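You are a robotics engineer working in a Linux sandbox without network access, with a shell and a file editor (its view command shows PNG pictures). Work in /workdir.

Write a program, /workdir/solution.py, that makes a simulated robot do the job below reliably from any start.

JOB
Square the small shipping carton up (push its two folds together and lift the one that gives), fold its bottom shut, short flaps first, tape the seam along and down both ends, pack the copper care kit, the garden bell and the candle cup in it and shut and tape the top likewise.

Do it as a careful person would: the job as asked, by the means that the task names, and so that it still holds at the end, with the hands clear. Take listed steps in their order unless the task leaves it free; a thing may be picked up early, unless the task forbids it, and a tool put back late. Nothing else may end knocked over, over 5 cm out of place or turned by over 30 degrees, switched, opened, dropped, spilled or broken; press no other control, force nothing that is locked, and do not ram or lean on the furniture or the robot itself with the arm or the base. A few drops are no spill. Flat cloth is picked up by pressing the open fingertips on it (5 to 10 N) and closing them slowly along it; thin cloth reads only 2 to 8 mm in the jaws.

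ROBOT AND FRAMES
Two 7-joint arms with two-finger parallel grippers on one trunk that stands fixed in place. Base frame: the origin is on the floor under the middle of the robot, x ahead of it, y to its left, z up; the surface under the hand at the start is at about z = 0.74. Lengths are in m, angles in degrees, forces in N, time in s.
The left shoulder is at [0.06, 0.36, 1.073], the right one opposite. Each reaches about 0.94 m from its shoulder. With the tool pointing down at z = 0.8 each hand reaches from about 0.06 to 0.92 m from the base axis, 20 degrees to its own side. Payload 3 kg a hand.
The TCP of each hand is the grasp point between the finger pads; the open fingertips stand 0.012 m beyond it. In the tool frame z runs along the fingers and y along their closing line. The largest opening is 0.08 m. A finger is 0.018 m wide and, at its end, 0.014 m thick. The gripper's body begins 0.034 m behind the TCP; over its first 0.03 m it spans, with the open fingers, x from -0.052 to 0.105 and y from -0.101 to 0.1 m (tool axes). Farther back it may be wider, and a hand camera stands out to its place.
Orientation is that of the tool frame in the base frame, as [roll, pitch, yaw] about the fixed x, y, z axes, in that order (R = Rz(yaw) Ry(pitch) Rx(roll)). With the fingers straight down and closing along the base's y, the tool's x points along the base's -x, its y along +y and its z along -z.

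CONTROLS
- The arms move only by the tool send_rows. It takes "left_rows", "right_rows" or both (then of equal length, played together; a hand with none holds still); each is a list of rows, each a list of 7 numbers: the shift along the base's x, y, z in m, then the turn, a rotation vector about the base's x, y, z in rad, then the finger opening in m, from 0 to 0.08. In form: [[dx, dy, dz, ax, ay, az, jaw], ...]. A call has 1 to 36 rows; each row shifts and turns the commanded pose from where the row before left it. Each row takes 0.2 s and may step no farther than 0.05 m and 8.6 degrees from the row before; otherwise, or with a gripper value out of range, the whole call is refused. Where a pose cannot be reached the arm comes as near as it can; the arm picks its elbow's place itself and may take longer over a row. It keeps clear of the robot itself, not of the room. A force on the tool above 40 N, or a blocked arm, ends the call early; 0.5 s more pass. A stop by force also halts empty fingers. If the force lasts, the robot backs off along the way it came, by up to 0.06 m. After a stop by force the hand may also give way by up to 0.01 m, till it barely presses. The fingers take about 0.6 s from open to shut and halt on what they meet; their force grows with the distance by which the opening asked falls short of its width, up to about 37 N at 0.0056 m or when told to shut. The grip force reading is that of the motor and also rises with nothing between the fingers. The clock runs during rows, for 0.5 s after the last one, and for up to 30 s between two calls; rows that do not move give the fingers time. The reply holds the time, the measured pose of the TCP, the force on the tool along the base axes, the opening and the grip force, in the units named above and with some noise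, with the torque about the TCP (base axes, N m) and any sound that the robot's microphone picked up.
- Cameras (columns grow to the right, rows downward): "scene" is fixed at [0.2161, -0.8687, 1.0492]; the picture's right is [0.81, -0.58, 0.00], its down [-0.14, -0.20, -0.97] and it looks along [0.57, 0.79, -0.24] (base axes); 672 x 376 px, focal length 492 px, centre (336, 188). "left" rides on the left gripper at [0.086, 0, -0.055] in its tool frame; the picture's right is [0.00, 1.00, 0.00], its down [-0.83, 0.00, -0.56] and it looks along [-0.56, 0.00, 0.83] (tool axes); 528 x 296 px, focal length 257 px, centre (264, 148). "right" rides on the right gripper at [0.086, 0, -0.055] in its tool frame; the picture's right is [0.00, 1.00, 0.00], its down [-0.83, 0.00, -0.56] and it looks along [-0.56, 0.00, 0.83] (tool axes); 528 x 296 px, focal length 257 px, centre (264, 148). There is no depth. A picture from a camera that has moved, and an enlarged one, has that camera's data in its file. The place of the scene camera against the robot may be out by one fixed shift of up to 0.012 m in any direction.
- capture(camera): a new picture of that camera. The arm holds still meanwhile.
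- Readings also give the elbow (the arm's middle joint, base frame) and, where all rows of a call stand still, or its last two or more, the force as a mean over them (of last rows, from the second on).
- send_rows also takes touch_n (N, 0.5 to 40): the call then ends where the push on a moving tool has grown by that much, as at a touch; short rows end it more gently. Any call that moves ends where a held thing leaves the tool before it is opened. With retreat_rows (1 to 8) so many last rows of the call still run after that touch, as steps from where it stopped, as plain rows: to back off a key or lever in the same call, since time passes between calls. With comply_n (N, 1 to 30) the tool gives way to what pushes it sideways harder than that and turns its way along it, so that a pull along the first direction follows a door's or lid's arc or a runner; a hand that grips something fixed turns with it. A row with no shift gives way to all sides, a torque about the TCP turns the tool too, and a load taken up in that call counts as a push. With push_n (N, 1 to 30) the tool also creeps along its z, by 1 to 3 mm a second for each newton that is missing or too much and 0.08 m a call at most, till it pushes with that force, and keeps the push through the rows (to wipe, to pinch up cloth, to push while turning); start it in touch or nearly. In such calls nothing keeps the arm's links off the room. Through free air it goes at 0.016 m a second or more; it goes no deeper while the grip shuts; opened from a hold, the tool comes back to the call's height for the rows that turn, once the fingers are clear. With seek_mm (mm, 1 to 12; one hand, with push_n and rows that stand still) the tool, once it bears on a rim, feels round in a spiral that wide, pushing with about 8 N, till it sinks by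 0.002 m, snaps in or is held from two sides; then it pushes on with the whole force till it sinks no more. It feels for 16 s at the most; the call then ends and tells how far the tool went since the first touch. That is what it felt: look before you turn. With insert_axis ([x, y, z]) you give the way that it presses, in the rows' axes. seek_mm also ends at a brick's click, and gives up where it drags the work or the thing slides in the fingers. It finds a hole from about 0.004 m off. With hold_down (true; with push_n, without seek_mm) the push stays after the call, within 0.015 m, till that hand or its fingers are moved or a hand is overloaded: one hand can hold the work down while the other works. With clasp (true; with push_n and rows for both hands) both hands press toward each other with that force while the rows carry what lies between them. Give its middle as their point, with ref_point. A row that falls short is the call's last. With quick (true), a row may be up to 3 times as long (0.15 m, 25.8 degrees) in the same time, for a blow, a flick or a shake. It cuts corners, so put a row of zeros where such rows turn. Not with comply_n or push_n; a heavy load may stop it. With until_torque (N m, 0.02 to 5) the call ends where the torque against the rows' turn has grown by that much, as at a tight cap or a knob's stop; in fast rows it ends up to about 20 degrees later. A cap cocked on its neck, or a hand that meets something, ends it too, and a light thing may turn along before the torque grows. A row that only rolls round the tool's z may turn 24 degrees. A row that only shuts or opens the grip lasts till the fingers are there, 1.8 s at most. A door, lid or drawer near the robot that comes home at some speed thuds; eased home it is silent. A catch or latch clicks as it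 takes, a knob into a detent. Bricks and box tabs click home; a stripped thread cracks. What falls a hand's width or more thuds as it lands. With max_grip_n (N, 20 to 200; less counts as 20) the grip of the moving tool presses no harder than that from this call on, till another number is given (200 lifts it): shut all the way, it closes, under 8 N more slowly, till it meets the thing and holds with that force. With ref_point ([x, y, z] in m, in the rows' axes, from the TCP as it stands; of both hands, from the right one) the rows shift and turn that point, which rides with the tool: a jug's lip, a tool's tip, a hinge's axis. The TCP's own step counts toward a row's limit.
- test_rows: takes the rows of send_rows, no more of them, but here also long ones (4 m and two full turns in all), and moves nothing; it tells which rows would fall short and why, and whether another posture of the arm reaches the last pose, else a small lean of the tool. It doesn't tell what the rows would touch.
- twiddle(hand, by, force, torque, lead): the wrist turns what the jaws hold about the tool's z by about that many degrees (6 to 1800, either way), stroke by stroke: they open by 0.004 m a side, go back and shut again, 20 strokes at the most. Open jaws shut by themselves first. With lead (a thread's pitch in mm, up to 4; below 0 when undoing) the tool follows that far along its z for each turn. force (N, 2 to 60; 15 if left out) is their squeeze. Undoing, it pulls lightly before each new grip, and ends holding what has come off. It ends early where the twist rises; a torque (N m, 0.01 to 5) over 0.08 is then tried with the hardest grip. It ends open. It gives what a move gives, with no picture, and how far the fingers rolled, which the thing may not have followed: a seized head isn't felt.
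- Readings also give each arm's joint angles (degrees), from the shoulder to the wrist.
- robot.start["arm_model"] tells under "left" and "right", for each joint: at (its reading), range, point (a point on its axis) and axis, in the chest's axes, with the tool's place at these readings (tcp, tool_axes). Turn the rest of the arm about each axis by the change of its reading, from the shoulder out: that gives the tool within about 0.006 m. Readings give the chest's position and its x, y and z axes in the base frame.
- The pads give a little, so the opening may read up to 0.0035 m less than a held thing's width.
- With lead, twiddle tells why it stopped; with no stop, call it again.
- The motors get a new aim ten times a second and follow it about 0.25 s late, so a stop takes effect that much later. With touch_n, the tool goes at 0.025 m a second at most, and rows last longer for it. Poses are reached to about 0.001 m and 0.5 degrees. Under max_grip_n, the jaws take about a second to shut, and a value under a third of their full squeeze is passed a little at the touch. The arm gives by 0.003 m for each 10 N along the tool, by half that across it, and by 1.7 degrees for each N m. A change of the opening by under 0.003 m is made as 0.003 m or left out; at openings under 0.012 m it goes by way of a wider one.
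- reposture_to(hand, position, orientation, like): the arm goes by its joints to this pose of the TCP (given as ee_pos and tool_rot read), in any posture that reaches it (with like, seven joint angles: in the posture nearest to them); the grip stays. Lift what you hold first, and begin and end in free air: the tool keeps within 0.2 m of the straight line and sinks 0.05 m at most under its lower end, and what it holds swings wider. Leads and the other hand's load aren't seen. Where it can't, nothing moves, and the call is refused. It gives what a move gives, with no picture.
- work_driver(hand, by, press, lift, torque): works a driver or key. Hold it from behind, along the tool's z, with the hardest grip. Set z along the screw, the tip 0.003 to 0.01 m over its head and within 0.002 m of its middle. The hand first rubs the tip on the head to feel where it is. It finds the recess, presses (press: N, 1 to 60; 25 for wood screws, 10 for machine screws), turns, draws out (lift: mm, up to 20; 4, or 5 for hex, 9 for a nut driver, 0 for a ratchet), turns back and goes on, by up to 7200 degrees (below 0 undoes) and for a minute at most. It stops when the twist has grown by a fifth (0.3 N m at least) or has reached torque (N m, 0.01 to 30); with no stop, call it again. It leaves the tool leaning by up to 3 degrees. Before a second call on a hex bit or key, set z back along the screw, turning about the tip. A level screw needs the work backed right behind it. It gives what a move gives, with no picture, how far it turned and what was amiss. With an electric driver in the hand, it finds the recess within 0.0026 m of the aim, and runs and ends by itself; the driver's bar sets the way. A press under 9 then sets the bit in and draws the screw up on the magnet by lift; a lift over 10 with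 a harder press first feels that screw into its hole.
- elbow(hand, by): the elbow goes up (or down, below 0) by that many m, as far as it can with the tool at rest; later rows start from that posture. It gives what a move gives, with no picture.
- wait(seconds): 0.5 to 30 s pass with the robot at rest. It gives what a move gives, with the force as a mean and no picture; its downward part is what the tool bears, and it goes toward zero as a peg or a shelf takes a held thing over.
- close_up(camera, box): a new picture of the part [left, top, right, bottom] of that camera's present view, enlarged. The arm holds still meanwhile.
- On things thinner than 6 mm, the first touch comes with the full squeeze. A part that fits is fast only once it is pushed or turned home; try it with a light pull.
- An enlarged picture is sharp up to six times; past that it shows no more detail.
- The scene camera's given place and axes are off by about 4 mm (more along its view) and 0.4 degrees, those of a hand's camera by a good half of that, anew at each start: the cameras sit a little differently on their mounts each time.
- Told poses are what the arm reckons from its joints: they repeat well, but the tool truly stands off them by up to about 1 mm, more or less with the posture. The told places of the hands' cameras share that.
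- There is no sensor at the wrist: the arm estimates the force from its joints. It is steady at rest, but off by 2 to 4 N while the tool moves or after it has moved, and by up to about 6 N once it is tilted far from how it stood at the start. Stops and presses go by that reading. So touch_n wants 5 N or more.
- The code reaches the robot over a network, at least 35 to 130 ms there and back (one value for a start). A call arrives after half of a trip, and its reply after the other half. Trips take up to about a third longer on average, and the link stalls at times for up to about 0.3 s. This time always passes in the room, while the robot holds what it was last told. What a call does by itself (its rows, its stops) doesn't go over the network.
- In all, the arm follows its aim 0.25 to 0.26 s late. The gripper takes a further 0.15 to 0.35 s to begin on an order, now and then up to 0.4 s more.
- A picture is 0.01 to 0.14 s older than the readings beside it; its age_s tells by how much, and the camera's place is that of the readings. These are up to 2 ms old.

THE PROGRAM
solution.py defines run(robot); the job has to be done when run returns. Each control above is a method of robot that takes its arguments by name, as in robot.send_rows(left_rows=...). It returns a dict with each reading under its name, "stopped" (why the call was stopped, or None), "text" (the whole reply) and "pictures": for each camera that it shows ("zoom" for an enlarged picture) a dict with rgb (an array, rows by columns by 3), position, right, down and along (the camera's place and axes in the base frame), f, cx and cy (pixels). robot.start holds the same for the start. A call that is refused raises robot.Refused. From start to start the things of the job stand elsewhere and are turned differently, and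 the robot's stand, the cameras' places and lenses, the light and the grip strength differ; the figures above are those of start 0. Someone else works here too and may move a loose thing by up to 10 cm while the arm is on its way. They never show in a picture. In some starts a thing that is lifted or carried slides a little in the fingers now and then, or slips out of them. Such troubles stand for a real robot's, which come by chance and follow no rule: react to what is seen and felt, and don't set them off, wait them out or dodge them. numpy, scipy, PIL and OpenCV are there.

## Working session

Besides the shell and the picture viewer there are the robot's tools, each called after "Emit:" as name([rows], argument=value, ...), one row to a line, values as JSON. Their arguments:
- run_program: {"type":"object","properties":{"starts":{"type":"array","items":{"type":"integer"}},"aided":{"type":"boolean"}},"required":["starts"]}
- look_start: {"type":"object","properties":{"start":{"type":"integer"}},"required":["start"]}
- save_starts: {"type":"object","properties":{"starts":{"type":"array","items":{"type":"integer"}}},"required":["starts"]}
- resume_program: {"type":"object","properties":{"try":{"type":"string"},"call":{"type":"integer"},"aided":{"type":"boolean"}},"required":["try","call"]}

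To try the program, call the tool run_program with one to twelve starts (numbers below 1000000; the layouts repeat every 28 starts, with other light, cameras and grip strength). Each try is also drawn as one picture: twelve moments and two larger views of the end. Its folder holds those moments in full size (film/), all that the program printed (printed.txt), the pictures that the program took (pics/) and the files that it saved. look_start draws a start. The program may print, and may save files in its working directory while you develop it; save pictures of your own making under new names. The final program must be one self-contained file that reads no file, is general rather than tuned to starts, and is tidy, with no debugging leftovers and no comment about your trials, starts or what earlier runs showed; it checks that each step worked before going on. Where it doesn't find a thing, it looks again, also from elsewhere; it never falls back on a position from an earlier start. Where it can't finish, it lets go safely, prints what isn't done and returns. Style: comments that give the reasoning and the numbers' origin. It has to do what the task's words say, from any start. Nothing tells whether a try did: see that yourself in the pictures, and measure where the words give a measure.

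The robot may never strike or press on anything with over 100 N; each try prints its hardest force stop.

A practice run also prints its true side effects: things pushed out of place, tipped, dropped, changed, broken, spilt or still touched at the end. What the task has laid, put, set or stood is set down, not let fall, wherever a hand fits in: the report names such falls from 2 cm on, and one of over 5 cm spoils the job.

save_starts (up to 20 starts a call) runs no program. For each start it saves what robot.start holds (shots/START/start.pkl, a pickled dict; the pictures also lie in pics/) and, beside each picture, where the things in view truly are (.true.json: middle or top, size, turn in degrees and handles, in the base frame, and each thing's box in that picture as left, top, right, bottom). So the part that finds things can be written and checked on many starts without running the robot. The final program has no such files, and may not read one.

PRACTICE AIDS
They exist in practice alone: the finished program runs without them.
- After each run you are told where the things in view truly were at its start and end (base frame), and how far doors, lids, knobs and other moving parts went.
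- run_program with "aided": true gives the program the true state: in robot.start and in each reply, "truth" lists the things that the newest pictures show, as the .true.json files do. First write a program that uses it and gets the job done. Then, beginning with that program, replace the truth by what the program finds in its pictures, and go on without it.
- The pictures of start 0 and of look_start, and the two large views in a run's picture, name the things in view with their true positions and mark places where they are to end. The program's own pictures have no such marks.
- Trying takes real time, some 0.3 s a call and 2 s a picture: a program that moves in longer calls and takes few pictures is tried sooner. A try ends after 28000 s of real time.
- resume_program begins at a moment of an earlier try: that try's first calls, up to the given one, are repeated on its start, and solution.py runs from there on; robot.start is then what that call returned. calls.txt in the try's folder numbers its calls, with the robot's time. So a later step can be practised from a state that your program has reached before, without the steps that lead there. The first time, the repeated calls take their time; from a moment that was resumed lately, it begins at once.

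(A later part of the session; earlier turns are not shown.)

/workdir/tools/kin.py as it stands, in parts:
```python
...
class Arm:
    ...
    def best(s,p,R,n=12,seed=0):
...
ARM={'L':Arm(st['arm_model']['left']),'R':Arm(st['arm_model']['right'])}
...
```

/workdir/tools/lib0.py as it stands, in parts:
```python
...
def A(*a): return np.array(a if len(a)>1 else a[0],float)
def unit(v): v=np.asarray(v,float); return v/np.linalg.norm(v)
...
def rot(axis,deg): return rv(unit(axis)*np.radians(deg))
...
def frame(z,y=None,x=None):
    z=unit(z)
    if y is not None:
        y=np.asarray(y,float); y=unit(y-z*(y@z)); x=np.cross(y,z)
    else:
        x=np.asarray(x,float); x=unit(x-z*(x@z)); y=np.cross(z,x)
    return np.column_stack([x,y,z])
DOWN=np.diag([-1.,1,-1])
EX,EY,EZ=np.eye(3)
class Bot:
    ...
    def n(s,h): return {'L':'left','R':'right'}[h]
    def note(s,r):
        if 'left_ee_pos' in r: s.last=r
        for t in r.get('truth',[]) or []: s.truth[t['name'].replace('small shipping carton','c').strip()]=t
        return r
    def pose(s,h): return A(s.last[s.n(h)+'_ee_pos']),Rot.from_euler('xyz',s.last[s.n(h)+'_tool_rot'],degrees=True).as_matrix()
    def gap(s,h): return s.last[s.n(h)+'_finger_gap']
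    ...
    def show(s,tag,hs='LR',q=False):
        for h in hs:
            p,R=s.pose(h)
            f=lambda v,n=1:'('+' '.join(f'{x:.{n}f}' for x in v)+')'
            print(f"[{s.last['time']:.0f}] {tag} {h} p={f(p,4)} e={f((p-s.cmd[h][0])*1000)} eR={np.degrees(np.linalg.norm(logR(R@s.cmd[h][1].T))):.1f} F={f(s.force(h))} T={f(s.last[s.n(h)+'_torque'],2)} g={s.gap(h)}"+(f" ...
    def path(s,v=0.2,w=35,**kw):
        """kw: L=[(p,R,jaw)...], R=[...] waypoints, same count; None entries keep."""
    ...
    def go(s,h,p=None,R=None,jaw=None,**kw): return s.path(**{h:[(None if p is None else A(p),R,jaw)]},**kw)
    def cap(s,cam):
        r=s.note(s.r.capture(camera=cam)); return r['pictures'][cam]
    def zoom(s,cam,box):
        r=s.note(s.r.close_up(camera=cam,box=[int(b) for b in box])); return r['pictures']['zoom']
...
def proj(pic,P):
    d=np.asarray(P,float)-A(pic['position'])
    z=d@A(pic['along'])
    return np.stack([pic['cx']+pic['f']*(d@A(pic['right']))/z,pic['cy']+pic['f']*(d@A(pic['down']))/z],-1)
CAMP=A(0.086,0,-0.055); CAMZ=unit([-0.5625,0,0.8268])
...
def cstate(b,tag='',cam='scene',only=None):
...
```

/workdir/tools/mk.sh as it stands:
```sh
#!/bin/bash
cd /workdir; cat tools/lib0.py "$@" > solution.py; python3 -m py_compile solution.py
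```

Emit:
run_program(starts=[20], aided=true)

```text
start 20: the program ran to its end; ended at 34 s after 51 calls; force stops 0; side effects: none; picture: runs/012_start20/film.png
truly, at the start (base frame, m): small shipping carton middle [0.69, -0.075, 0.742], turned -90.0 degrees; copper care kit middle [0.715, 0.345, 0.756], turned 86.0 degrees; small shipping carton inside top [0.64, -0.075, 0.818], turned -90.0 degrees; garden bell middle [0.826, 0.197, 0.765], turned -48.0 degrees; candle cup middle [0.55, 0.226, 0.759], turned -122.0 degrees; small shipping carton back bottom flap middle [0.596, -0.225, 0.751], turned to 0.0 degrees (shut 90.0, open 0.0); small shipping carton right bottom flap middle [0.6, -0.26, 0.744], turned to -0.0 degrees (shut 90.0, open 0.0); small shipping carton front bottom flap middle [0.596, -0.075, 0.742], turned to 0.0 degrees (shut 90.0, open 0.0); small shipping carton back wall middle [0.69, -0.225, 0.751], turned to 178.0 degrees (shut 90.0, open 0.0); small shipping carton left bottom flap middle [0.6, -0.04, 0.748], turned to 0.0 degrees (shut 90.0, open 0.0); small shipping carton right wall middle [0.69, -0.26, 0.744], turned to 2.0 degrees (shut 90.0, open 0.0); small shipping carton left wall middle [0.69, -0.04, 0.748], turned to 2.0 degrees (shut 90.0, open 0.0); small shipping carton back top flap middle [0.784, -0.225, 0.751], turned to 0.0 degrees (shut 90.0, open 0.0); small shipping carton right top flap middle [0.78, -0.26, 0.744], turned to -0.0 degrees (shut 90.0, open 0.0); small shipping carton front top flap middle [0.784, -0.075, 0.742], turned to 0.0 degrees (shut 90.0, open 0.0); small shipping carton left top flap middle [0.78, -0.04, 0.748], turned to 0.0 degrees (shut 90.0, open 0.0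)
truly, at the end (base frame, m): small shipping carton middle [0.691, -0.074, 0.742], turned -90.0 degrees; copper care kit middle [0.715, 0.345, 0.756], turned 86.0 degrees; small shipping carton inside top [0.641, -0.074, 0.818], turned -90.0 degrees; garden bell middle [0.826, 0.197, 0.765], turned -48.0 degrees; candle cup middle [0.55, 0.226, 0.759], turned -122.0 degrees; small shipping carton left wall middle [0.691, -0.039, 0.748], turned to 2.0 degrees (shut 90.0, open 0.0); small shipping carton right wall middle [0.691, -0.259, 0.744], turned to 2.0 degrees (shut 90.0, open 0.0); small shipping carton left bottom flap middle [0.601, -0.039, 0.748], turned to 0.0 degrees (shut 90.0, open 0.0); small shipping carton left top flap middle [0.78, -0.039, 0.748], turned to 0.0 degrees (shut 90.0, open 0.0); small shipping carton back wall middle [0.691, -0.224, 0.751], turned to 178.0 degrees (shut 90.0, open 0.0); small shipping carton right bottom flap middle [0.601, -0.259, 0.744], turned to -0.0 degrees (shut 90.0, open 0.0); small shipping carton right top flap middle [0.781, -0.259, 0.744], turned to -0.0 degrees (shut 90.0, open 0.0); red tape gun middle [0.724, -0.506, 0.769], turned 10.0 degrees; small shipping carton back bottom flap middle [0.597, -0.224, 0.751], turned to 0.0 degrees (shut 90.0, open 0.0); small shipping carton back top flap middle [0.784, -0.224, 0.751], turned to 0.0 degrees (shut 90.0, open 0.0); small shipping carton front bottom flap middle [0.597, -0.074, 0.742], turned to 0.1 degrees (shut 90.0, open 0.0)
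truly, parts that move: small shipping carton back bottom flap turns from 90 (shut) to 0 (open) degrees: 0 at the start, 0 to 0 on the way, 0 at the end; small shipping carton right bottom flap turns from 90 (shut) to 0 (open) degrees: -0 at the start, -0 to -0 on the way, -0 at the end; small shipping carton front bottom flap turns from 90 (shut) to 0 (open) degrees: 0 at the start, 0 to 0.1 on the way, 0.1 at the end; small shipping carton back wall turns from 90 (shut) to 0 (open) degrees: 178 at the start, 171.4 to 178 on the way, 178 at the end; small shipping carton left bottom flap turns from 90 (shut) to 0 (open) degrees: 0 at the start, 0 to 0 on the way, 0 at the end; small shipping carton right wall turns from 90 (shut) to 0 (open) degrees: 2 at the start, 2 to 8.6 on the way, 2 at the end; small shipping carton left wall turns from 90 (shut) to 0 (open) degrees: 2 at the start, 2 to 8.6 on the way, 2 at the end; small shipping carton back top flap turns from 90 (shut) to 0 (open) degrees: 0 at the start, 0 to 0 on the way, 0 at the end
1.0 -6.0 0.4) eR=0.5 F=(1.0 -13.2 0.2) T=(-0.15 -0.01 -0.03) g=0.05
  <lift> c=[0.691, -0.075, 0.748] yaw=-90.0 tilt=3 bw=178.0 lw=2.0 rw=2.0 
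  <begin> c=[0.69, -0.075, 0.742] yaw=-90.0 tilt=0 bw=178.0 lw=2.0 rw=2.0 
[17] push R p=(0.6910 -0.3435 0.7537) e=(1.0 -1.6 -0.0) eR=0.1 F=(0.3 -4.0 -0.1) T=(0.01 0.09 0.02) g=0.05
  <push> c=[0.691, -0.075, 0.742] yaw=-90.0 tilt=0 bw=178.0 lw=2.0 rw=2.0 
[18] push R p=(0.6906 -0.3434 0.7537) e=(0.6 -3.5 -0.0) eR=0.1 F=(0.1 -6.7 0.0) T=(0.03 0.10 -0.04) g=0.0499
  <push> c=[0.691, -0.075, 0.742] yaw=-90.0 tilt=0 bw=178.0 lw=2.0 rw=2.0 
[19] push R p=(0.6906 -0.3433 0.7537) e=(0.6 -5.4 -0.0) eR=0.2 F=(0.8 -11.1 -0.4) T=(0.00 0.11 -0.05) g=0.05
  <push> c=[0.691, -0.075, 0.742] yaw=-90.0 tilt=0 bw=178.0 lw=2.0 rw=2.0 
[20] push R p=(0.6906 -0.3432 0.7537) e=(0.6 -7.3 -0.0) eR=0.4 F=(0.8 -15.0 0.2) T=(0.01 0.11 -0.04) g=0.05
  <push> c=[0.691, -0.075, 0.742] yaw=-90.0 tilt=0 bw=178.0 lw=2.0 rw=2.0 
[20] lift R p=(0.6905 -0.3429 0.7638) e=(0.5 -7.0 0.1) eR=0.4 F=(0.3 -13.6 -0.6) T=(0.03 -0.09 -0.23) g=0.05
  <lift> c=[0.691, -0.075, 0.745] yaw=-90.0 tilt=2 bw=178.0 lw=2.0 rw=2.0 
[21] lift R p=(0.6906 -0.3424 0.7743) e=(0.6 -6.5 0.6) eR=0.3 F=(0.4 -12.3 -0.1) T=(-0.04 -0.10 -0.02) g=0.05
  <lift> c=[0.691, -0.075, 0.748] yaw=-90.0 tilt=3 bw=178.0 lw=2.0 rw=2.0 
  <begin> c=[0.69, -0.074, 0.742] yaw=-90.0 tilt=0 bw=178.0 lw=2.0 rw=2.0 
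[27] push R p=(0.6905 -0.3437 0.7614) e=(0.5 -0.7 0.4) eR=0.2 F=(-0.5 -3.1 1.4) T=(-0.19 -0.09 -0.33) g=0.05
  <push> c=[0.69, -0.074, 0.742] yaw=-90.0 tilt=0 bw=178.0 lw=2.0 rw=2.0 
[28] push R p=(0.6908 -0.3439 0.7614) e=(0.8 -2.9 0.4) eR=0.3 F=(-0.6 -6.1 0.4) T=(-0.24 -0.06 -0.34) g=0.05
  <push> c=[0.691, -0.074, 0.742] yaw=-90.0 tilt=0 bw=178.0 lw=2.0 rw=2.0 
[29] push R p=(0.6907 -0.3438 0.7615) e=(0.7 -4.8 0.5) eR=0.3 F=(-0.4 -8.7 0.5) T=(-0.28 -0.06 -0.37) g=0.05
  <push> c=[0.691, -0.074, 0.742] yaw=-90.0 tilt=0 bw=178.0 lw=2.0 rw=2.0 
[30] push R p=(0.6909 -0.3436 0.7619) e=(0.9 -6.6 0.9) eR=0.5 F=(-0.1 -13.6 0.6) T=(-0.22 -0.02 -0.20) g=0.05
  <push> c=[0.691, -0.074, 0.742] yaw=-90.0 tilt=0 bw=177.8 lw=2.2 rw=2.2 
[31] lift R p=(0.6906 -0.3433 0.7716) e=(0.6 -6.3 0.6) eR=0.5 F=(0.7 -11.7 0.8) T=(-0.21 -0.20 0.07) g=0.05
  <lift> c=[0.691, -0.074, 0.742] yaw=-90.0 tilt=0 bw=174.1 lw=5.9 rw=5.9 
[32] lift R p=(0.6906 -0.3421 0.7813) e=(0.6 -5.1 0.3) eR=0.4 F=(-0.5 -10.2 -0.3) T=(-0.19 -0.11 -0.15) g=0.05
  <lift> c=[0.691, -0.074, 0.743] yaw=-90.0 tilt=0 bw=171.4 lw=8.6 rw=8.6
```

```bash
cd /workdir; cut -c1-150 $(ls -d runs/* | tail -1)/printed.txt | head -28
```

```text
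  <begin> c=[0.69, -0.075, 0.742] yaw=-90.0 tilt=0 bw=178.0 lw=2.0 rw=2.0 
[6] push R p=(0.6907 -0.3435 0.7537) e=(0.7 -0.5 0.7) eR=0.1 F=(-0.3 -3.4 0.7) T=(-0.08 -0.25 -0.21) g=0.05
  <push> c=[0.69, -0.075, 0.742] yaw=-90.0 tilt=0 bw=178.0 lw=2.0 rw=2.0 
[7] push R p=(0.6910 -0.3436 0.7539) e=(1.0 -2.6 0.9) eR=0.3 F=(0.2 -6.6 2.3) T=(-0.15 0.04 -0.04) g=0.05
  <push> c=[0.691, -0.075, 0.742] yaw=-90.0 tilt=0 bw=178.0 lw=2.0 rw=2.0 
[8] push R p=(0.6910 -0.3436 0.7538) e=(1.0 -4.6 0.8) eR=0.3 F=(-0.1 -9.3 2.5) T=(-0.16 -0.04 0.03) g=0.05
  <push> c=[0.69, -0.075, 0.742] yaw=-90.0 tilt=0 bw=178.0 lw=2.0 rw=2.0 
[9] push R p=(0.6909 -0.3437 0.7538) e=(0.9 -6.7 0.8) eR=0.4 F=(1.0 -14.1 2.0) T=(-0.20 -0.01 0.02) g=0.05
  <push> c=[0.691, -0.075, 0.742] yaw=-90.0 tilt=0 bw=178.0 lw=2.0 rw=2.0 
[10] lift R p=(0.6908 -0.3435 0.7628) e=(0.8 -6.5 -0.2) eR=0.4 F=(0.9 -12.0 -0.3) T=(-0.37 0.01 -0.08) g=0.05
  <lift> c=[0.691, -0.075, 0.744] yaw=-90.0 tilt=1 bw=178.0 lw=2.0 rw=2.0 
[11] lift R p=(0.6910 -0.3430 0.7734) e=(1.0 -6.0 0.4) eR=0.5 F=(1.0 -13.2 0.2) T=(-0.15 -0.01 -0.03) g=0.05
  <lift> c=[0.691, -0.075, 0.748] yaw=-90.0 tilt=3 bw=178.0 lw=2.0 rw=2.0 
  <begin> c=[0.69, -0.075, 0.742] yaw=-90.0 tilt=0 bw=178.0 lw=2.0 rw=2.0 
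[17] push R p=(0.6910 -0.3435 0.7537) e=(1.0 -1.6 -0.0) eR=0.1 F=(0.3 -4.0 -0.1) T=(0.01 0.09 0.02) g=0.05
  <push> c=[0.691, -0.075, 0.742] yaw=-90.0 tilt=0 bw=178.0 lw=2.0 rw=2.0 
[18] push R p=(0.6906 -0.3434 0.7537) e=(0.6 -3.5 -0.0) eR=0.1 F=(0.1 -6.7 0.0) T=(0.03 0.10 -0.04) g=0.0499
  <push> c=[0.691, -0.075, 0.742] yaw=-90.0 tilt=0 bw=178.0 lw=2.0 rw=2.0 
[19] push R p=(0.6906 -0.3433 0.7537) e=(0.6 -5.4 -0.0) eR=0.2 F=(0.8 -11.1 -0.4) T=(0.00 0.11 -0.05) g=0.05
  <push> c=[0.691, -0.075, 0.742] yaw=-90.0 tilt=0 bw=178.0 lw=2.0 rw=2.0 
[20] push R p=(0.6906 -0.3432 0.7537) e=(0.6 -7.3 -0.0) eR=0.4 F=(0.8 -15.0 0.2) T=(0.01 0.11 -0.04) g=0.05
  <push> c=[0.691, -0.075, 0.742] yaw=-90.0 tilt=0 bw=178.0 lw=2.0 rw=2.0 
[20] lift R p=(0.6905 -0.3429 0.7638) e=(0.5 -7.0 0.1) eR=0.4 F=(0.3 -13.6 -0.6) T=(0.03 -0.09 -0.23) g=0.05
  <lift> c=[0.691, -0.075, 0.745] yaw=-90.0 tilt=2 bw=178.0 lw=2.0 rw=2.0 
[21] lift R p=(0.6906 -0.3424 0.7743) e=(0.6 -6.5 0.6) eR=0.3 F=(0.4 -12.3 -0.1) T=(-0.04 -0.10 -0.02) g=0.05
  <lift> c=[0.691, -0.075, 0.748] yaw=-90.0 tilt=3 bw=178.0 lw=2.0 rw=2.0 
  <begin> c=[0.69, -0.074, 0.742] yaw=-90.0 tilt=0 bw=178.0 lw=2.0 rw=2.0 
[27] push R p=(0.6905 -0.3437 0.7614) e=(0.5 -0.7 0.4) eR=0.2 F=(-0.5 -3.1 1.4) T=(-0.19 -0.09 -0.33) g=0.05
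```

```bash
cd /workdir; cat > ex/e6.py <<'E'
def run(robot):
    b=Bot(robot)
    c=A(b.truth['c']['centre']); c[2]=0.74; yaw=b.truth['c']['yaw']
    a=rot(EZ,yaw+90)@EX; l=np.cross(EZ,a)
    def P(x,y,z): return c+a*x+l*y+EZ*z
    tip=A(-0.009,0,0.012)
    def tcp(p,R): return p-R@tip
    RL=rot(a,-5)@frame(-EZ,x=l); RR=rot(a,5)@frame(-EZ,x=-l)
    b.path(L=[(tcp(P(0,0.125,0.08),RL),RL,0.05)],R=[(tcp(P(0,-0.275,0.08),RR),RR,0.05)])
    b.path(L=[(tcp(P(0,0.115,0.0019),RL),RL)],R=[(tcp(P(0,-0.265,0.0098),RR),RR)],v=0.08)
    b.path(L=[(tcp(P(0,0.102,0.0019),RL),)],R=[(tcp(P(0,-0.252,0.0098),RR),)],v=0.02); b.show('push')
    def C(th,pre=0,dz=0): t=np.radians(th); return P(0,-0.11-0.15*np.cos(t)+pre,0.0036+0.001+0.15*np.sin(t)+dz)
    b.path(L=[(tcp(P(0,0.102+k,0.0019),RL),) for k in (0,0,.002,.005,.007)],R=[(tcp(C(th,pre),RR),) for th,pre in ((5,.008),(10,.007),(15,.005),(20,.003),(30,0.001))],v=0.04); b.show('30'); cstate(b,'30',only='wall')
    RL2=rot(a,-33)@frame(-EZ,x=l)
    tl=A(0.009,0,0.012)
    b.go('L',P(0,0.113,0.0005)-RL2@tl,RL2,v=0.03); b.show('lean'); cstate(b,'lean',only='wall')
    for th in (45,60,75,90):
        b.go('R',tcp(C(th,0,-0.004),RR),v=0.05); b.show(th,'R'); cstate(b,th,only='wall')
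    b.cap('left'); b.cap('right')
    for th in (75,60,45,30):
        b.go('R',tcp(C(th,0,-0.004),RR),v=0.05); b.show(th,'R'); cstate(b,th,only='wall')
    b.note(robot.wait(seconds=10))
    cstate(b,'free',only='wall')
E
tools/mk.sh ex/e6.py
```

```text
(no output)
```

Emit:
run_program(starts=[20], aided=true)

```text
start 20: the program ran to its end; ended at 34 s after 27 calls; force stops 0; side effects: ship carton right is still touched; ship carton back is still touched; ship carton left is still touched; picture: runs/013_start20/film.png
truly, at the start (base frame, m): small shipping carton middle [0.69, -0.075, 0.742], turned -90.0 degrees; copper care kit middle [0.715, 0.345, 0.756], turned 86.0 degrees; small shipping carton inside top [0.64, -0.075, 0.818], turned -90.0 degrees; garden bell middle [0.826, 0.197, 0.765], turned -48.0 degrees; candle cup middle [0.55, 0.226, 0.759], turned -122.0 degrees; small shipping carton back bottom flap middle [0.596, -0.225, 0.751], turned to 0.0 degrees (shut 90.0, open 0.0); small shipping carton right bottom flap middle [0.6, -0.26, 0.744], turned to -0.0 degrees (shut 90.0, open 0.0); small shipping carton front bottom flap middle [0.596, -0.075, 0.742], turned to 0.0 degrees (shut 90.0, open 0.0); small shipping carton back wall middle [0.69, -0.225, 0.751], turned to 178.0 degrees (shut 90.0, open 0.0); small shipping carton left bottom flap middle [0.6, -0.04, 0.748], turned to 0.0 degrees (shut 90.0, open 0.0); small shipping carton right wall middle [0.69, -0.26, 0.744], turned to 2.0 degrees (shut 90.0, open 0.0); small shipping carton left wall middle [0.69, -0.04, 0.748], turned to 2.0 degrees (shut 90.0, open 0.0); small shipping carton back top flap middle [0.784, -0.225, 0.751], turned to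 0.0 degrees (shut 90.0, open 0.0); small shipping carton right top flap middle [0.78, -0.26, 0.744], turned to -0.0 degrees (shut 90.0, open 0.0); small shipping carton front top flap middle [0.784, -0.075, 0.742], turned to 0.0 degrees (shut 90.0, open 0.0); small shipping carton left top flap middle [0.78, -0.04, 0.748], turned to 0.0 degrees (shut 90.0, open 0.0)
truly, at the end (base frame, m): small shipping carton middle [0.69, -0.078, 0.742], turned -90.0 degrees; copper care kit middle [0.715, 0.345, 0.756], turned 86.0 degrees; small shipping carton inside top [0.641, -0.078, 0.818], turned -90.0 degrees; candle cup middle [0.55, 0.226, 0.759], turned -122.0 degrees; small shipping carton left wall middle [0.69, -0.032, 0.782], turned to 29.7 degrees (shut 90.0, open 0.0); small shipping carton right wall middle [0.69, -0.254, 0.779], turned to 29.7 degrees (shut 90.0, open 0.0); small shipping carton left top flap middle [0.78, -0.033, 0.782], turned to 0.0 degrees (shut 90.0, open 0.0); small shipping carton left bottom flap middle [0.6, -0.032, 0.782], turned to 0.0 degrees (shut 90.0, open 0.0); small shipping carton back wall middle [0.69, -0.208, 0.82], turned to 150.3 degrees (shut 90.0, open 0.0); small shipping carton right top flap middle [0.78, -0.255, 0.779], turned to -0.0 degrees (shut 90.0, open 0.0); small shipping carton right bottom flap middle [0.6, -0.254, 0.779], turned to -0.0 degrees (shut 90.0, open 0.0); small shipping carton back top flap middle [0.784, -0.209, 0.82], turned to 0.0 degrees (shut 90.0, open 0.0); small shipping carton front top flap middle [0.784, -0.078, 0.742], turned to 0.2 degrees (shut 90.0, open 0.0); small shipping carton front bottom flap middle [0.596, -0.078, 0.742], turned to 0.4 degrees (shut 90.0, open 0.0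); small shipping carton back bottom flap middle [0.596, -0.208, 0.82], turned to 0.0 degrees (shut 90.0, open 0.0); red tape gun middle [0.724, -0.506, 0.769], turned 10.0 degrees
truly, parts that move: small shipping carton back bottom flap turns from 90 (shut) to 0 (open) degrees: 0 at the start, 0 to 0 on the way, 0 at the end; small shipping carton right bottom flap turns from 90 (shut) to 0 (open) degrees: -0 at the start, -0 to -0 on the way, -0 at the end; small shipping carton front bottom flap turns from 90 (shut) to 0 (open) degrees: 0 at the start, 0 to 0.4 on the way, 0.4 at the end; small shipping carton back wall turns from 90 (shut) to 0 (open) degrees: 178 at the start, 74.8 to 178 on the way, 150.3 at the end; small shipping carton left bottom flap turns from 90 (shut) to 0 (open) degrees: 0 at the start, 0 to 0 on the way, 0 at the end; small shipping carton right wall turns from 90 (shut) to 0 (open) degrees: 2 at the start, 2 to 105.2 on the way, 29.7 at the end; small shipping carton left wall turns from 90 (shut) to 0 (open) degrees: 2 at the start, 2 to 105.2 on the way, 29.7 at the end; small shipping carton back top flap turns from 90 (shut) to 0 (open) degrees: 0 at the start, 0 to 0 on the way, 0 at the end
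[6] push L p=(0.6909 0.0442 0.7534) e=(0.9 7.2 0.3) eR=0.6 F=(0.3 18.0 1.4) T=(-0.30 0.02 -0.11) g=0.0502
[6] push R p=(0.6907 -0.3450 0.7614) e=(0.7 -8.0 0.4) eR=0.6 F=(-0.3 -13.2 0.4) T=(-0.36 -0.14 -0.06) g=0.0499
[9] 30 L p=(0.6900 0.0480 0.7532) e=(0.0 4.0 0.1) eR=0.4 F=(-1.0 13.0 0.8) T=(-0.47 -0.10 -0.03) g=0.0502
[9] 30 R p=(0.6910 -0.3287 0.8316) e=(1.0 -4.8 0.8) eR=0.5 F=(0.3 -8.0 1.1) T=(-0.11 -0.11 -0.06) g=0.05
  <30> c=[0.69, -0.072, 0.749] yaw=-90.0 tilt=4 bw=159.8 lw=20.2 rw=20.2 
[11] lean L p=(0.6908 0.0427 0.7553) e=(0.8 5.7 -0.2) eR=0.1 F=(-0.3 14.1 -0.5) T=(-0.40 0.03 0.04) g=0.05
[11] lean R p=(0.6911 -0.3293 0.8325) e=(1.1 -5.4 1.7) eR=0.4 F=(0.2 -9.2 3.4) T=(-0.28 0.19 -0.07) g=0.05
  <lean> c=[0.691, -0.081, 0.745] yaw=-90.0 tilt=2 bw=147.1 lw=32.9 rw=32.9 
[12] 45 R p=(0.6914 -0.3066 0.8614) e=(1.4 -5.5 3.6) eR=0.4 F=(0.5 -10.2 7.1) T=(-0.10 0.01 -0.17) g=0.05
  <45> c=[0.691, -0.081, 0.745] yaw=-90.0 tilt=2 bw=132.9 lw=47.1 rw=47.1 
[14] 60 R p=(0.6921 -0.2735 0.8864) e=(2.1 -3.5 4.7) eR=0.3 F=(-0.6 -7.1 9.1) T=(0.06 0.04 0.02) g=0.05
  <60> c=[0.691, -0.082, 0.745] yaw=-90.0 tilt=2 bw=116.7 lw=63.3 rw=63.3 
[15] 75 R p=(0.6919 -0.2353 0.9016) e=(1.9 -1.5 4.9) eR=0.3 F=(0.2 -4.7 9.5) T=(0.04 0.29 -0.21) g=0.05
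  <75> c=[0.691, -0.085, 0.746] yaw=-90.0 tilt=2 bw=99.7 lw=80.3 rw=80.3 
[17] 90 R p=(0.6910 -0.1960 0.9027) e=(1.0 -1.0 0.9) eR=0.3 F=(0.0 -3.2 2.2) T=(-0.05 0.02 -0.08) g=0.05
  <90> c=[0.69, -0.108, 0.747] yaw=-90.0 tilt=3 bw=74.9 lw=105.1 rw=105.1 
[18] 75 R p=(0.6912 -0.2332 0.9049) e=(1.2 0.6 8.2) eR=0.2 F=(-3.8 -0.1 14.6) T=(-0.20 -0.04 -0.11) g=0.05
  <75> c=[0.69, -0.108, 0.742] yaw=-90.0 tilt=0 bw=92.0 lw=88.0 rw=88.0 
[20] 60 R p=(0.6928 -0.2731 0.8972) e=(2.8 -3.1 15.5) eR=0.3 F=(-4.2 -7.6 28.3) T=(-0.20 0.39 -0.04) g=0.0504
  <60> c=[0.69, -0.108, 0.742] yaw=-90.0 tilt=0 bw=107.7 lw=72.3 rw=72.3 
[21] 45 R p=(0.6925 -0.3051 0.8637) e=(2.5 -4.0 5.9) eR=0.3 F=(0.8 -8.8 11.3) T=(-0.14 0.06 -0.12) g=0.05
  <45> c=[0.691, -0.082, 0.742] yaw=-90.0 tilt=0 bw=133.5 lw=46.5 rw=46.5 
[23] 30 R p=(0.6914 -0.3282 0.8295) e=(1.4 -3.3 2.7) eR=0.4 F=(0.6 -6.3 6.0) T=(-0.26 -0.04 -0.19) g=0.05
  <30> c=[0.69, -0.079, 0.742] yaw=-90.0 tilt=0 bw=150.3 lw=29.7 rw=29.7 
  <free> c=[0.69, -0.078, 0.742] yaw=-90.0 tilt=0 bw=150.3 lw=29.7 rw=29.7
```

```bash
cd /workdir; cat > ex/e6.py <<'E'
def run(robot):
    b=Bot(robot)
    c=A(b.truth['c']['centre']); c[2]=0.74; yaw=b.truth['c']['yaw']
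    a=rot(EZ,yaw+90)@EX; l=np.cross(EZ,a)
    def P(x,y,z): return c+a*x+l*y+EZ*z
    tip=A(-0.009,0,0.012)
    def tcp(p,R): return p-R@tip
    RL=rot(a,-5)@frame(-EZ,x=l); RR=rot(a,5)@frame(-EZ,x=-l)
    b.path(L=[(tcp(P(0,0.125,0.08),RL),RL,0.05)],R=[(tcp(P(0,-0.275,0.08),RR),RR,0.05)])
    b.path(L=[(tcp(P(0,0.115,0.0019),RL),RL)],R=[(tcp(P(0,-0.265,0.0098),RR),RR)],v=0.08)
    b.path(L=[(tcp(P(0,0.102,0.0019),RL),)],R=[(tcp(P(0,-0.252,0.0098),RR),)],v=0.02); b.show('push')
    def C(th,pre=0,dz=0): t=np.radians(th); return P(0,-0.11-0.15*np.cos(t)+pre,0.0036+0.001+0.15*np.sin(t)+dz)
    b.path(L=[(tcp(P(0,0.102+k,0.0019),RL),) for k in (0,0,.004,.008,.012)],R=[(tcp(C(th,pre),RR),) for th,pre in ((5,.008),(10,.006),(15,.003),(20,.001),(30,0.0))],v=0.04); b.show('30'); cstate(b,'30',only='wall')
    b.cap('left'); b.cap('right')
    RL2=rot(a,-33)@frame(-EZ,x=l)
    tl=A(0.009,0,0.012)
    b.go('L',P(0,0.121,0.0005)-RL2@tl,RL2,v=0.03); b.show('lean'); cstate(b,'lean',only='wall')
    def rel(th):
        p=b.cmd['R'][0].copy()
        b.go('R',p-l*0.06+EZ*0.03,v=0.05); cstate(b,'rel',only='wall')
        b.note(robot.wait(seconds=10)); cstate(b,'rel10',only='wall')
        b.go('R',p-l*0.06+EZ*0.0,v=0.05)
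    for th in (45,60,75,90):
        b.go('R',tcp(C(th,-0.002,-0.004),RR),v=0.05); b.show(th,'R'); cstate(b,th,only='wall')
    rel(90)
E
tools/mk.sh ex/e6.py
```

```text
(no output)
```

Emit:
run_program(starts=[20], aided=true)

```text
start 20: the program ran to its end; ended at 31 s after 22 calls; force stops 0; side effects: none; picture: runs/014_start20/film.png
truly, at the start (base frame, m): small shipping carton middle [0.69, -0.075, 0.742], turned -90.0 degrees; copper care kit middle [0.715, 0.345, 0.756], turned 86.0 degrees; small shipping carton inside top [0.64, -0.075, 0.818], turned -90.0 degrees; garden bell middle [0.826, 0.197, 0.765], turned -48.0 degrees; candle cup middle [0.55, 0.226, 0.759], turned -122.0 degrees; small shipping carton back bottom flap middle [0.596, -0.225, 0.751], turned to 0.0 degrees (shut 90.0, open 0.0); small shipping carton right bottom flap middle [0.6, -0.26, 0.744], turned to -0.0 degrees (shut 90.0, open 0.0); small shipping carton front bottom flap middle [0.596, -0.075, 0.742], turned to 0.0 degrees (shut 90.0, open 0.0); small shipping carton back wall middle [0.69, -0.225, 0.751], turned to 178.0 degrees (shut 90.0, open 0.0); small shipping carton left bottom flap middle [0.6, -0.04, 0.748], turned to 0.0 degrees (shut 90.0, open 0.0); small shipping carton right wall middle [0.69, -0.26, 0.744], turned to 2.0 degrees (shut 90.0, open 0.0); small shipping carton left wall middle [0.69, -0.04, 0.748], turned to 2.0 degrees (shut 90.0, open 0.0); small shipping carton back top flap middle [0.784, -0.225, 0.751], turned to 0.0 degrees (shut 90.0, open 0.0); small shipping carton right top flap middle [0.78, -0.26, 0.744], turned to -0.0 degrees (shut 90.0, open 0.0); small shipping carton front top flap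 middle [0.784, -0.075, 0.742], turned to 0.0 degrees (shut 90.0, open 0.0); small shipping carton left top flap middle [0.78, -0.04, 0.748], turned to 0.0 degrees (shut 90.0, open 0.0)
truly, at the end (base frame, m): small shipping carton middle [0.691, -0.082, 0.742], turned -90.0 degrees; copper care kit middle [0.715, 0.345, 0.756], turned 86.0 degrees; small shipping carton inside top [0.641, -0.082, 0.818], turned -90.0 degrees; candle cup middle [0.55, 0.226, 0.759], turned -122.0 degrees; small shipping carton left wall middle [0.691, -0.031, 0.79], turned to 36.4 degrees (shut 90.0, open 0.0); small shipping carton back wall middle [0.691, -0.203, 0.835], turned to 143.6 degrees (shut 90.0, open 0.0); small shipping carton right wall middle [0.691, -0.254, 0.787], turned to 36.4 degrees (shut 90.0, open 0.0); small shipping carton left bottom flap middle [0.601, -0.032, 0.79], turned to 0.0 degrees (shut 90.0, open 0.0); small shipping carton left top flap middle [0.781, -0.031, 0.79], turned to 0.0 degrees (shut 90.0, open 0.0); small shipping carton back bottom flap middle [0.597, -0.203, 0.835], turned to 0.0 degrees (shut 90.0, open 0.0); small shipping carton back top flap middle [0.785, -0.203, 0.835], turned to 0.0 degrees (shut 90.0, open 0.0); small shipping carton right bottom flap middle [0.601, -0.254, 0.787], turned to -0.0 degrees (shut 90.0, open 0.0); small shipping carton right top flap middle [0.781, -0.253, 0.787], turned to -0.0 degrees (shut 90.0, open 0.0); small shipping carton front bottom flap middle [0.597, -0.083, 0.742], turned to 0.3 degrees (shut 90.0, open 0.0); small shipping carton front top flap middle [0.785, -0.082, 0.742], turned to 0.1 degrees (shut 90.0, open 0.0); red tape gun middle [0.724, -0.506, 0.769], turned 10.0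 degrees
truly, parts that move: small shipping carton back bottom flap turns from 90 (shut) to 0 (open) degrees: 0 at the start, 0 to 0 on the way, 0 at the end; small shipping carton right bottom flap turns from 90 (shut) to 0 (open) degrees: -0 at the start, -0 to -0 on the way, -0 at the end; small shipping carton front bottom flap turns from 90 (shut) to 0 (open) degrees: 0 at the start, 0 to 0.3 on the way, 0.3 at the end; small shipping carton back wall turns from 90 (shut) to 0 (open) degrees: 178 at the start, 84.7 to 178 on the way, 143.6 at the end; small shipping carton left bottom flap turns from 90 (shut) to 0 (open) degrees: 0 at the start, 0 to 0 on the way, 0 at the end; small shipping carton right wall turns from 90 (shut) to 0 (open) degrees: 2 at the start, 2 to 95.3 on the way, 36.4 at the end; small shipping carton left wall turns from 90 (shut) to 0 (open) degrees: 2 at the start, 2 to 95.3 on the way, 36.4 at the end; small shipping carton back top flap turns from 90 (shut) to 0 (open) degrees: 0 at the start, 0 to 0 on the way, 0 at the end
[6] push L p=(0.6909 0.0442 0.7534) e=(0.9 7.2 0.3) eR=0.6 F=(0.3 18.0 1.4) T=(-0.30 0.02 -0.11) g=0.0502
[6] push R p=(0.6907 -0.3450 0.7614) e=(0.7 -8.0 0.4) eR=0.6 F=(-0.3 -13.2 0.4) T=(-0.36 -0.14 -0.06) g=0.0499
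[9] 30 L p=(0.6901 0.0522 0.7532) e=(0.1 3.2 0.1) eR=0.3 F=(-0.8 10.1 0.4) T=(-0.41 -0.11 0.00) g=0.0502
[9] 30 R p=(0.6910 -0.3288 0.8306) e=(1.0 -3.9 -0.2) eR=0.4 F=(-0.1 -6.7 1.0) T=(-0.13 -0.13 -0.11) g=0.05
  <30> c=[0.691, -0.067, 0.757] yaw=-90.0 tilt=8 bw=171.0 lw=9.0 rw=9.0 
[11] lean L p=(0.6898 0.0477 0.7553) e=(-0.2 2.7 -0.2) eR=0.5 F=(-0.3 8.1 -0.1) T=(-0.21 0.17 0.12) g=0.05
[11] lean R p=(0.6904 -0.3280 0.8305) e=(0.4 -3.1 -0.3) eR=0.4 F=(1.1 -5.4 1.6) T=(-0.14 0.06 -0.08) g=0.05
  <lean> c=[0.69, -0.076, 0.747] yaw=-90.0 tilt=1 bw=150.6 lw=29.4 rw=29.4 
[12] 45 R p=(0.6908 -0.3056 0.8582) e=(0.8 -2.5 0.4) eR=0.3 F=(-0.3 -4.5 1.3) T=(-0.05 -0.02 -0.15) g=0.05
  <45> c=[0.69, -0.077, 0.745] yaw=-90.0 tilt=2 bw=135.0 lw=45.0 rw=45.0 
[14] 60 R p=(0.6910 -0.2743 0.8831) e=(1.0 -2.3 1.4) eR=0.3 F=(0.1 -4.8 2.3) T=(0.05 0.02 -0.17) g=0.05
  <60> c=[0.69, -0.077, 0.745] yaw=-90.0 tilt=2 bw=119.4 lw=60.6 rw=60.6 
[15] 75 R p=(0.6915 -0.2365 0.8995) e=(1.5 -0.7 2.8) eR=0.2 F=(-0.8 -4.4 5.3) T=(0.04 -0.07 -0.17) g=0.05
  <75> c=[0.69, -0.077, 0.746] yaw=-90.0 tilt=2 bw=103.3 lw=76.7 rw=76.7 
[17] 90 R p=(0.6916 -0.1988 0.9053) e=(1.6 -1.8 3.5) eR=0.3 F=(0.2 -5.8 7.5) T=(0.14 0.13 -0.19) g=0.05
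  <90> c=[0.69, -0.087, 0.746] yaw=-90.0 tilt=2 bw=84.7 lw=95.3 rw=95.3 
  <rel> c=[0.691, -0.082, 0.742] yaw=-90.0 tilt=0 bw=143.6 lw=36.4 rw=36.4 
  <rel10> c=[0.691, -0.082, 0.742] yaw=-90.0 tilt=0 bw=143.6 lw=36.4 rw=36.4
```

```bash
cd /workdir; cat >> tools/lib0.py <<'E'
def szoom(b,P,half=0.06):
    pic=b.r.start['pictures'].get('scene') or b.scene
    u=proj(pic,P); d=np.linalg.norm(A(P)-A(pic['position'])); w=pic['f']*half/d
    return b.zoom('scene',[max(0,u[0]-w*1.78),max(0,u[1]-w),min(672,u[0]+w*1.78),min(376,u[1]+w)])
def hzoom(b,h,P,z=3):
    p,R=b.pose(h); C=R@frame(CAMZ,y=[0,1,0])
    pic=dict(position=p+R@CAMP,along=C[:,2],right=C[:,1],down=-C[:,0],f=257,cx=264,cy=148)
    u=np.clip(proj(pic,P),[264/z,148/z],[528-264/z,296-148/z])
    return b.zoom(b.n(h),[u[0]-264/z,u[1]-148/z,u[0]+264/z,u[1]+148/z])
def pick_gun(b,du=0.035):
    for k in range(3):
        b.go('R',A(0.65,-0.5,0.98),DOWN,0.05); b.cap('right')
        t=b.truth['red tape gun']; H=A(t['handles'][0]); u=unit(A(t['centre'])-H); u=rot(EZ,-np.degrees(np.arctan2(18,94)))@u
        G=frame(EZ,x=u); R=G@DOWN; p=H+u*du
        b.path(R=[(p+EZ*0.08,R),(p,)],v=0.15); b.go('R',jaw=0.0)
        r=b.go('R',p+EZ*0.12,v=0.06)
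        if b.gap('R')>0.015: return p,R
    raise Exception('no gun')
E
cat > ex/e7.py <<'E'
def run(robot):
    b=Bot(robot)
    c=A(b.truth['c']['centre']); c[2]=0.74
    du=0.035
    pick_gun(b,du)
    roller=DOWN@A(0.2368-du,-0.0324,0)
    b.go('R',A(0.6,-0.42,1.05))
    R0=b.cmd['R'][1]
    b.path(R=[(None,rot(EZ,-60)@DOWN),(None,rot(EZ,-120)@rot(EY,45)@rot(EX,0)@DOWN)]); b.show('a','R',True)
    Rv=frame(EX,x=EZ)
    b.go('R',A(0.65,-0.35,1.05),Rv); b.show('vert','R',True)
    RL=rot(EX,-25)@frame(-EZ,x=EY)
    b.go('L',c+[0.0,0.085,0.08],RL,0.05); b.go('L',c+[0,0.085,0.02],v=0.05); b.show('hold','L')
    def put(P,R,**k): return b.go('R',P-R@roller,R,**k)
    zs=0.7524+0.012
    P=A(c[0],c[1]-0.23,zs)
    put(P+EZ*0.02,Rv); b.note(robot.wait(seconds=0.5)); b.show('above','R'); szoom(b,P,0.06)
    for dz in (0.002,0,-0.002):
        put(P+EZ*dz,Rv,v=0.02); b.show(dz,'R')
    szoom(b,P,0.06)
    for dy in (0.01,0.03,0.06,0.10):
        put(P+EZ*dz+EY*dy,Rv,v=0.03); b.show(dy,'R')
    szoom(b,P+EY*0.05,0.06); hzoom(b,'L',P+EY*0.08)
    Q=P+EY*0.1
    for dz in (0.005,0.015,0.03,0.06):
        put(Q+EZ*dz,Rv,v=0.03); b.show(dz,'R'); szoom(b,Q,0.06)
E
tools/mk.sh ex/e7.py
```

```text
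(no output)
```

Emit:
run_program(starts=[20], aided=true)

```text
start 20: the program ran to its end; ended at 39 s after 31 calls; force stops 0; side effects: ship carton left is still touched; ship gun is still touched; picture: runs/015_start20/film.png
truly, at the start (base frame, m): small shipping carton middle [0.69, -0.075, 0.742], turned -90.0 degrees; copper care kit middle [0.715, 0.345, 0.756], turned 86.0 degrees; small shipping carton inside top [0.64, -0.075, 0.818], turned -90.0 degrees; garden bell middle [0.826, 0.197, 0.765], turned -48.0 degrees; candle cup middle [0.55, 0.226, 0.759], turned -122.0 degrees; small shipping carton back bottom flap middle [0.596, -0.225, 0.751], turned to 0.0 degrees (shut 90.0, open 0.0); small shipping carton right bottom flap middle [0.6, -0.26, 0.744], turned to -0.0 degrees (shut 90.0, open 0.0); small shipping carton front bottom flap middle [0.596, -0.075, 0.742], turned to 0.0 degrees (shut 90.0, open 0.0); small shipping carton back wall middle [0.69, -0.225, 0.751], turned to 178.0 degrees (shut 90.0, open 0.0); small shipping carton left bottom flap middle [0.6, -0.04, 0.748], turned to 0.0 degrees (shut 90.0, open 0.0); small shipping carton right wall middle [0.69, -0.26, 0.744], turned to 2.0 degrees (shut 90.0, open 0.0); small shipping carton left wall middle [0.69, -0.04, 0.748], turned to 2.0 degrees (shut 90.0, open 0.0); small shipping carton back top flap middle [0.784, -0.225, 0.751], turned to 0.0 degrees (shut 90.0, open 0.0); small shipping carton right top flap middle [0.78, -0.26, 0.744], turned to -0.0 degrees (shut 90.0, open 0.0); small shipping carton front top flap middle [0.784, -0.075, 0.742], turned to 0.0 degrees (shut 90.0, open 0.0); small shipping carton left top flap middle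 [0.78, -0.04, 0.748], turned to 0.0 degrees (shut 90.0, open 0.0)
truly, at the end (base frame, m): small shipping carton middle [0.69, -0.075, 0.742], turned -90.0 degrees; copper care kit middle [0.715, 0.345, 0.756], turned 86.0 degrees; small shipping carton inside top [0.641, -0.075, 0.818], turned -90.0 degrees; garden bell middle [0.826, 0.197, 0.765], turned -48.0 degrees; candle cup middle [0.55, 0.226, 0.759], turned -122.0 degrees; small shipping carton left wall middle [0.69, -0.04, 0.748], turned to 2.0 degrees (shut 90.0, open 0.0); red tape gun middle [0.692, -0.35, 0.965], turned 9.0 degrees; small shipping carton left top flap middle [0.78, -0.04, 0.748], turned to 0.0 degrees (shut 90.0, open 0.0); small shipping carton left bottom flap middle [0.601, -0.04, 0.748], turned to 0.0 degrees (shut 90.0, open 0.0); small shipping carton front top flap middle [0.784, -0.075, 0.742], turned to 0.0 degrees (shut 90.0, open 0.0); small shipping carton front bottom flap middle [0.597, -0.075, 0.742], turned to 0.0 degrees (shut 90.0, open 0.0); small shipping carton back wall middle [0.69, -0.225, 0.751], turned to 178.0 degrees (shut 90.0, open 0.0); small shipping carton back top flap middle [0.784, -0.225, 0.751], turned to 0.0 degrees (shut 90.0, open 0.0); small shipping carton back bottom flap middle [0.596, -0.225, 0.751], turned to 0.0 degrees (shut 90.0, open 0.0); small shipping carton right wall middle [0.69, -0.261, 0.744], turned to 2.0 degrees (shut 90.0, open 0.0); small shipping carton right top flap middle [0.78, -0.26, 0.744], turned to -0.0 degrees (shut 90.0, open 0.0)
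truly, parts that move: small shipping carton back bottom flap turns from 90 (shut) to 0 (open) degrees: 0 at the start, 0 to 0 on the way, 0 at the end; small shipping carton right bottom flap turns from 90 (shut) to 0 (open) degrees: -0 at the start, -0 to -0 on the way, -0 at the end; small shipping carton front bottom flap turns from 90 (shut) to 0 (open) degrees: 0 at the start, 0 to 0 on the way, 0 at the end; small shipping carton back wall turns from 90 (shut) to 0 (open) degrees: 178 at the start, 178 to 178 on the way, 178 at the end; small shipping carton left bottom flap turns from 90 (shut) to 0 (open) degrees: 0 at the start, 0 to 0 on the way, 0 at the end; small shipping carton right wall turns from 90 (shut) to 0 (open) degrees: 2 at the start, 2 to 2 on the way, 2 at the end; small shipping carton left wall turns from 90 (shut) to 0 (open) degrees: 2 at the start, 2 to 2 on the way, 2 at the end; small shipping carton back top flap turns from 90 (shut) to 0 (open) degrees: 0 at the start, 0 to 0 on the way, 0 at the end
egrees)
[29] 0 R p=(0.6459 -0.3612 1.0439) e=(0.0 0.0 0.0) eR=0.0 F=(1.9 3.8 -6.3) T=(0.18 -0.20 -0.76) g=0.022
   NOTE right hand out of reach, approached as far as the arm can: row 3 (row 3: joint 5 at its end (1 is at the shoulder); short by 0.005 m and 1.0 degrees)
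[30] -0.002 R p=(0.6492 -0.3609 1.0373) e=(0.0 0.0 0.0) eR=0.0 F=(2.1 2.2 -5.8) T=(0.23 -0.12 -0.48) g=0.022
   NOTE right hand out of reach, approached as far as the arm can: row 2 (row 2: joint 5 at its end (1 is at the shoulder); short by 0.007 m and 1.0 degrees)
[31] 0.01 R p=(0.6518 -0.3616 1.0330) e=(0.0 0.0 0.0) eR=0.0 F=(3.5 3.4 -5.9) T=(0.17 -0.34 -0.51) g=0.022
   NOTE right hand out of reach, approached as far as the arm can: row 2 (row 2: joint 5 at its end (1 is at the shoulder); short by 0.007 m and 1.0 degrees)
[32] 0.03 R p=(0.6546 -0.3597 1.0293) e=(0.0 0.0 0.0) eR=0.0 F=(1.8 2.8 -6.9) T=(0.15 -0.31 -0.59) g=0.022
   NOTE right hand out of reach, approached as far as the arm can: row 2 (row 2: joint 5 at its end (1 is at the shoulder); short by 0.007 m and 1.0 degrees)
[33] 0.06 R p=(0.6562 -0.3574 1.0258) e=(0.0 0.0 0.0) eR=0.0 F=(2.4 2.9 -6.7) T=(0.22 -0.17 -0.64) g=0.022
   NOTE right hand out of reach, approached as far as the arm can: row 3 (row 3: joint 5 at its end (1 is at the shoulder); short by 0.007 m and 2.0 degrees)
[34] 0.1 R p=(0.6567 -0.3477 1.0195) e=(0.0 0.0 0.0) eR=0.0 F=(1.7 3.5 -6.7) T=(0.17 -0.19 -0.60) g=0.022
   NOTE right hand out of reach, approached as far as the arm can: row 2 (row 2: joint 5 at its end (1 is at the shoulder); short by 0.008 m and 1.0 degrees)
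[36] 0.005 R p=(0.6582 -0.3445 1.0183) e=(0.0 0.0 0.0) eR=0.0 F=(2.8 3.6 -7.4) T=(0.17 -0.20 -0.73) g=0.022
   NOTE right hand out of reach, approached as far as the arm can: row 1 (row 1: joint 5 at its end (1 is at the shoulder); short by 0.004 m and 1.0 degrees)
[37] 0.015 R p=(0.6597 -0.3432 1.0169) e=(0.0 0.0 0.0) eR=0.0 F=(2.4 2.3 -6.2) T=(0.09 -0.17 -0.56) g=0.022
   NOTE right hand out of reach, approached as far as the arm can: row 2 (row 2: joint 5 at its end (1 is at the shoulder); short by 0.008 m and 1.0 degrees)
[38] 0.03 R p=(0.6606 -0.3391 1.0163) e=(0.0 0.0 0.0) eR=0.0 F=(3.2 2.6 -6.2) T=(0.35 -0.05 -0.56) g=0.022
   NOTE right hand out of reach, approached as far as the arm can: row 1 (row 1: joint 5 at its end (1 is at the shoulder); short by 0.004 m and 1.0 degrees)
[39] 0.06 R p=(0.6615 -0.3376 1.0165) e=(0.0 0.0 0.0) eR=0.0 F=(3.2 2.5 -6.6) T=(0.34 -0.27 -0.63) g=0.022
```

```bash
cd /workdir; cut -c1-190 $(ls -d runs/* | tail -1)/printed.txt | head -8; python3 - <<'E'
import sys; sys.path.insert(0,'tools')
from kin import *
from lib0 import *
for nm,R in [('fwd',frame(EX,x=EZ)),('fwd camdown',frame(EX,x=-EZ)),('left',frame(EY,x=EZ))]:
  for p in [(0.65,-0.35,1.05),(0.69,-0.1,0.97)]:
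    print(nm,p)
    for m,q in ARM['R'].best(A(p),R,16)[:4]: print('   ',round(m),q.round())
E
```

```text
[16] a R p=(0.6014 -0.4201 1.0502) e=(1.4 -0.1 0.2) eR=0.3 F=(1.8 1.6 -3.0) T=(0.07 0.07 -0.22) g=0.022 q=(-6 -2 -10 129 56 56 68)
   NOTE right hand out of reach, approached as far as the arm can: row 10 (row 10: joint 5 at its end (1 is at the shoulder); short by 0.006 m and 5.0 degrees)
[20] vert R p=(0.6418 -0.3613 1.0507) e=(0.0 0.0 0.0) eR=0.0 F=(3.4 2.3 -7.4) T=(0.35 -0.19 -0.52) g=0.022 q=(1 -2 -3 141 164 42 8)
[25] hold L p=(0.6914 0.0096 0.7629) e=(1.4 -0.4 2.9) eR=0.2 F=(0.9 4.3 6.2) T=(-0.43 0.37 -0.08) g=0.0499
   NOTE right hand out of reach, approached as far as the arm can: row 1 (row 1: joint 5 at its end (1 is at the shoulder); short by 0.027 m and 4.0 degrees)
[27] above R p=(0.6416 -0.3611 1.0499) e=(0.0 0.0 0.2) eR=0.1 F=(4.1 2.7 -5.7) T=(0.25 -0.08 -0.51) g=0.022
   NOTE right hand out of reach, approached as far as the arm can: row 2 (row 2: joint 5 at its end (1 is at the shoulder); short by 0.004 m and 1.0 degrees)
[28] 0.002 R p=(0.6439 -0.3609 1.0465) e=(0.0 0.0 0.0) eR=0.0 F=(2.4 3.5 -7.2) T=(0.27 -0.22 -0.73) g=0.022
fwd (0.65, -0.35, 1.05)
fwd (0.69, -0.1, 0.97)
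    17 [  23.   24.    6.  123. -147.   62.  -19.]
    10 [ -12.   31.   42.  125. -154.   70.  -31.]
    9 [ -14.   32.   44.  125. -155.   71.  -33.]
fwd camdown (0.65, -0.35, 1.05)
fwd camdown (0.69, -0.1, 0.97)
    7 [  15.   24.   14.  123. -149.   64. -202.]
    2 [  -1.   27.   31.  124. -152.   67. -207.]
left (0.65, -0.35, 1.05)
    70 [-17.  29.  -4. 104.  77. 106.  45.]
    70 [-19.  29.  -2. 104.  76. 106.  45.]
    70 [-15.  29.  -6. 104.  78. 107.  45.]
    70 [-11.  29. -12. 104.  79. 109.  45.]
left (0.69, -0.1, 0.97)
    61 [  3.  38.   2. 101.  93.  86.  41.]
    61 [ 10.  38.  -5. 101.  96.  89.  41.]
    61 [ -1.  38.   8. 101.  91.  83.  41.]
    61 [ -2.  38.   9. 101.  90.  83.  41.]
```

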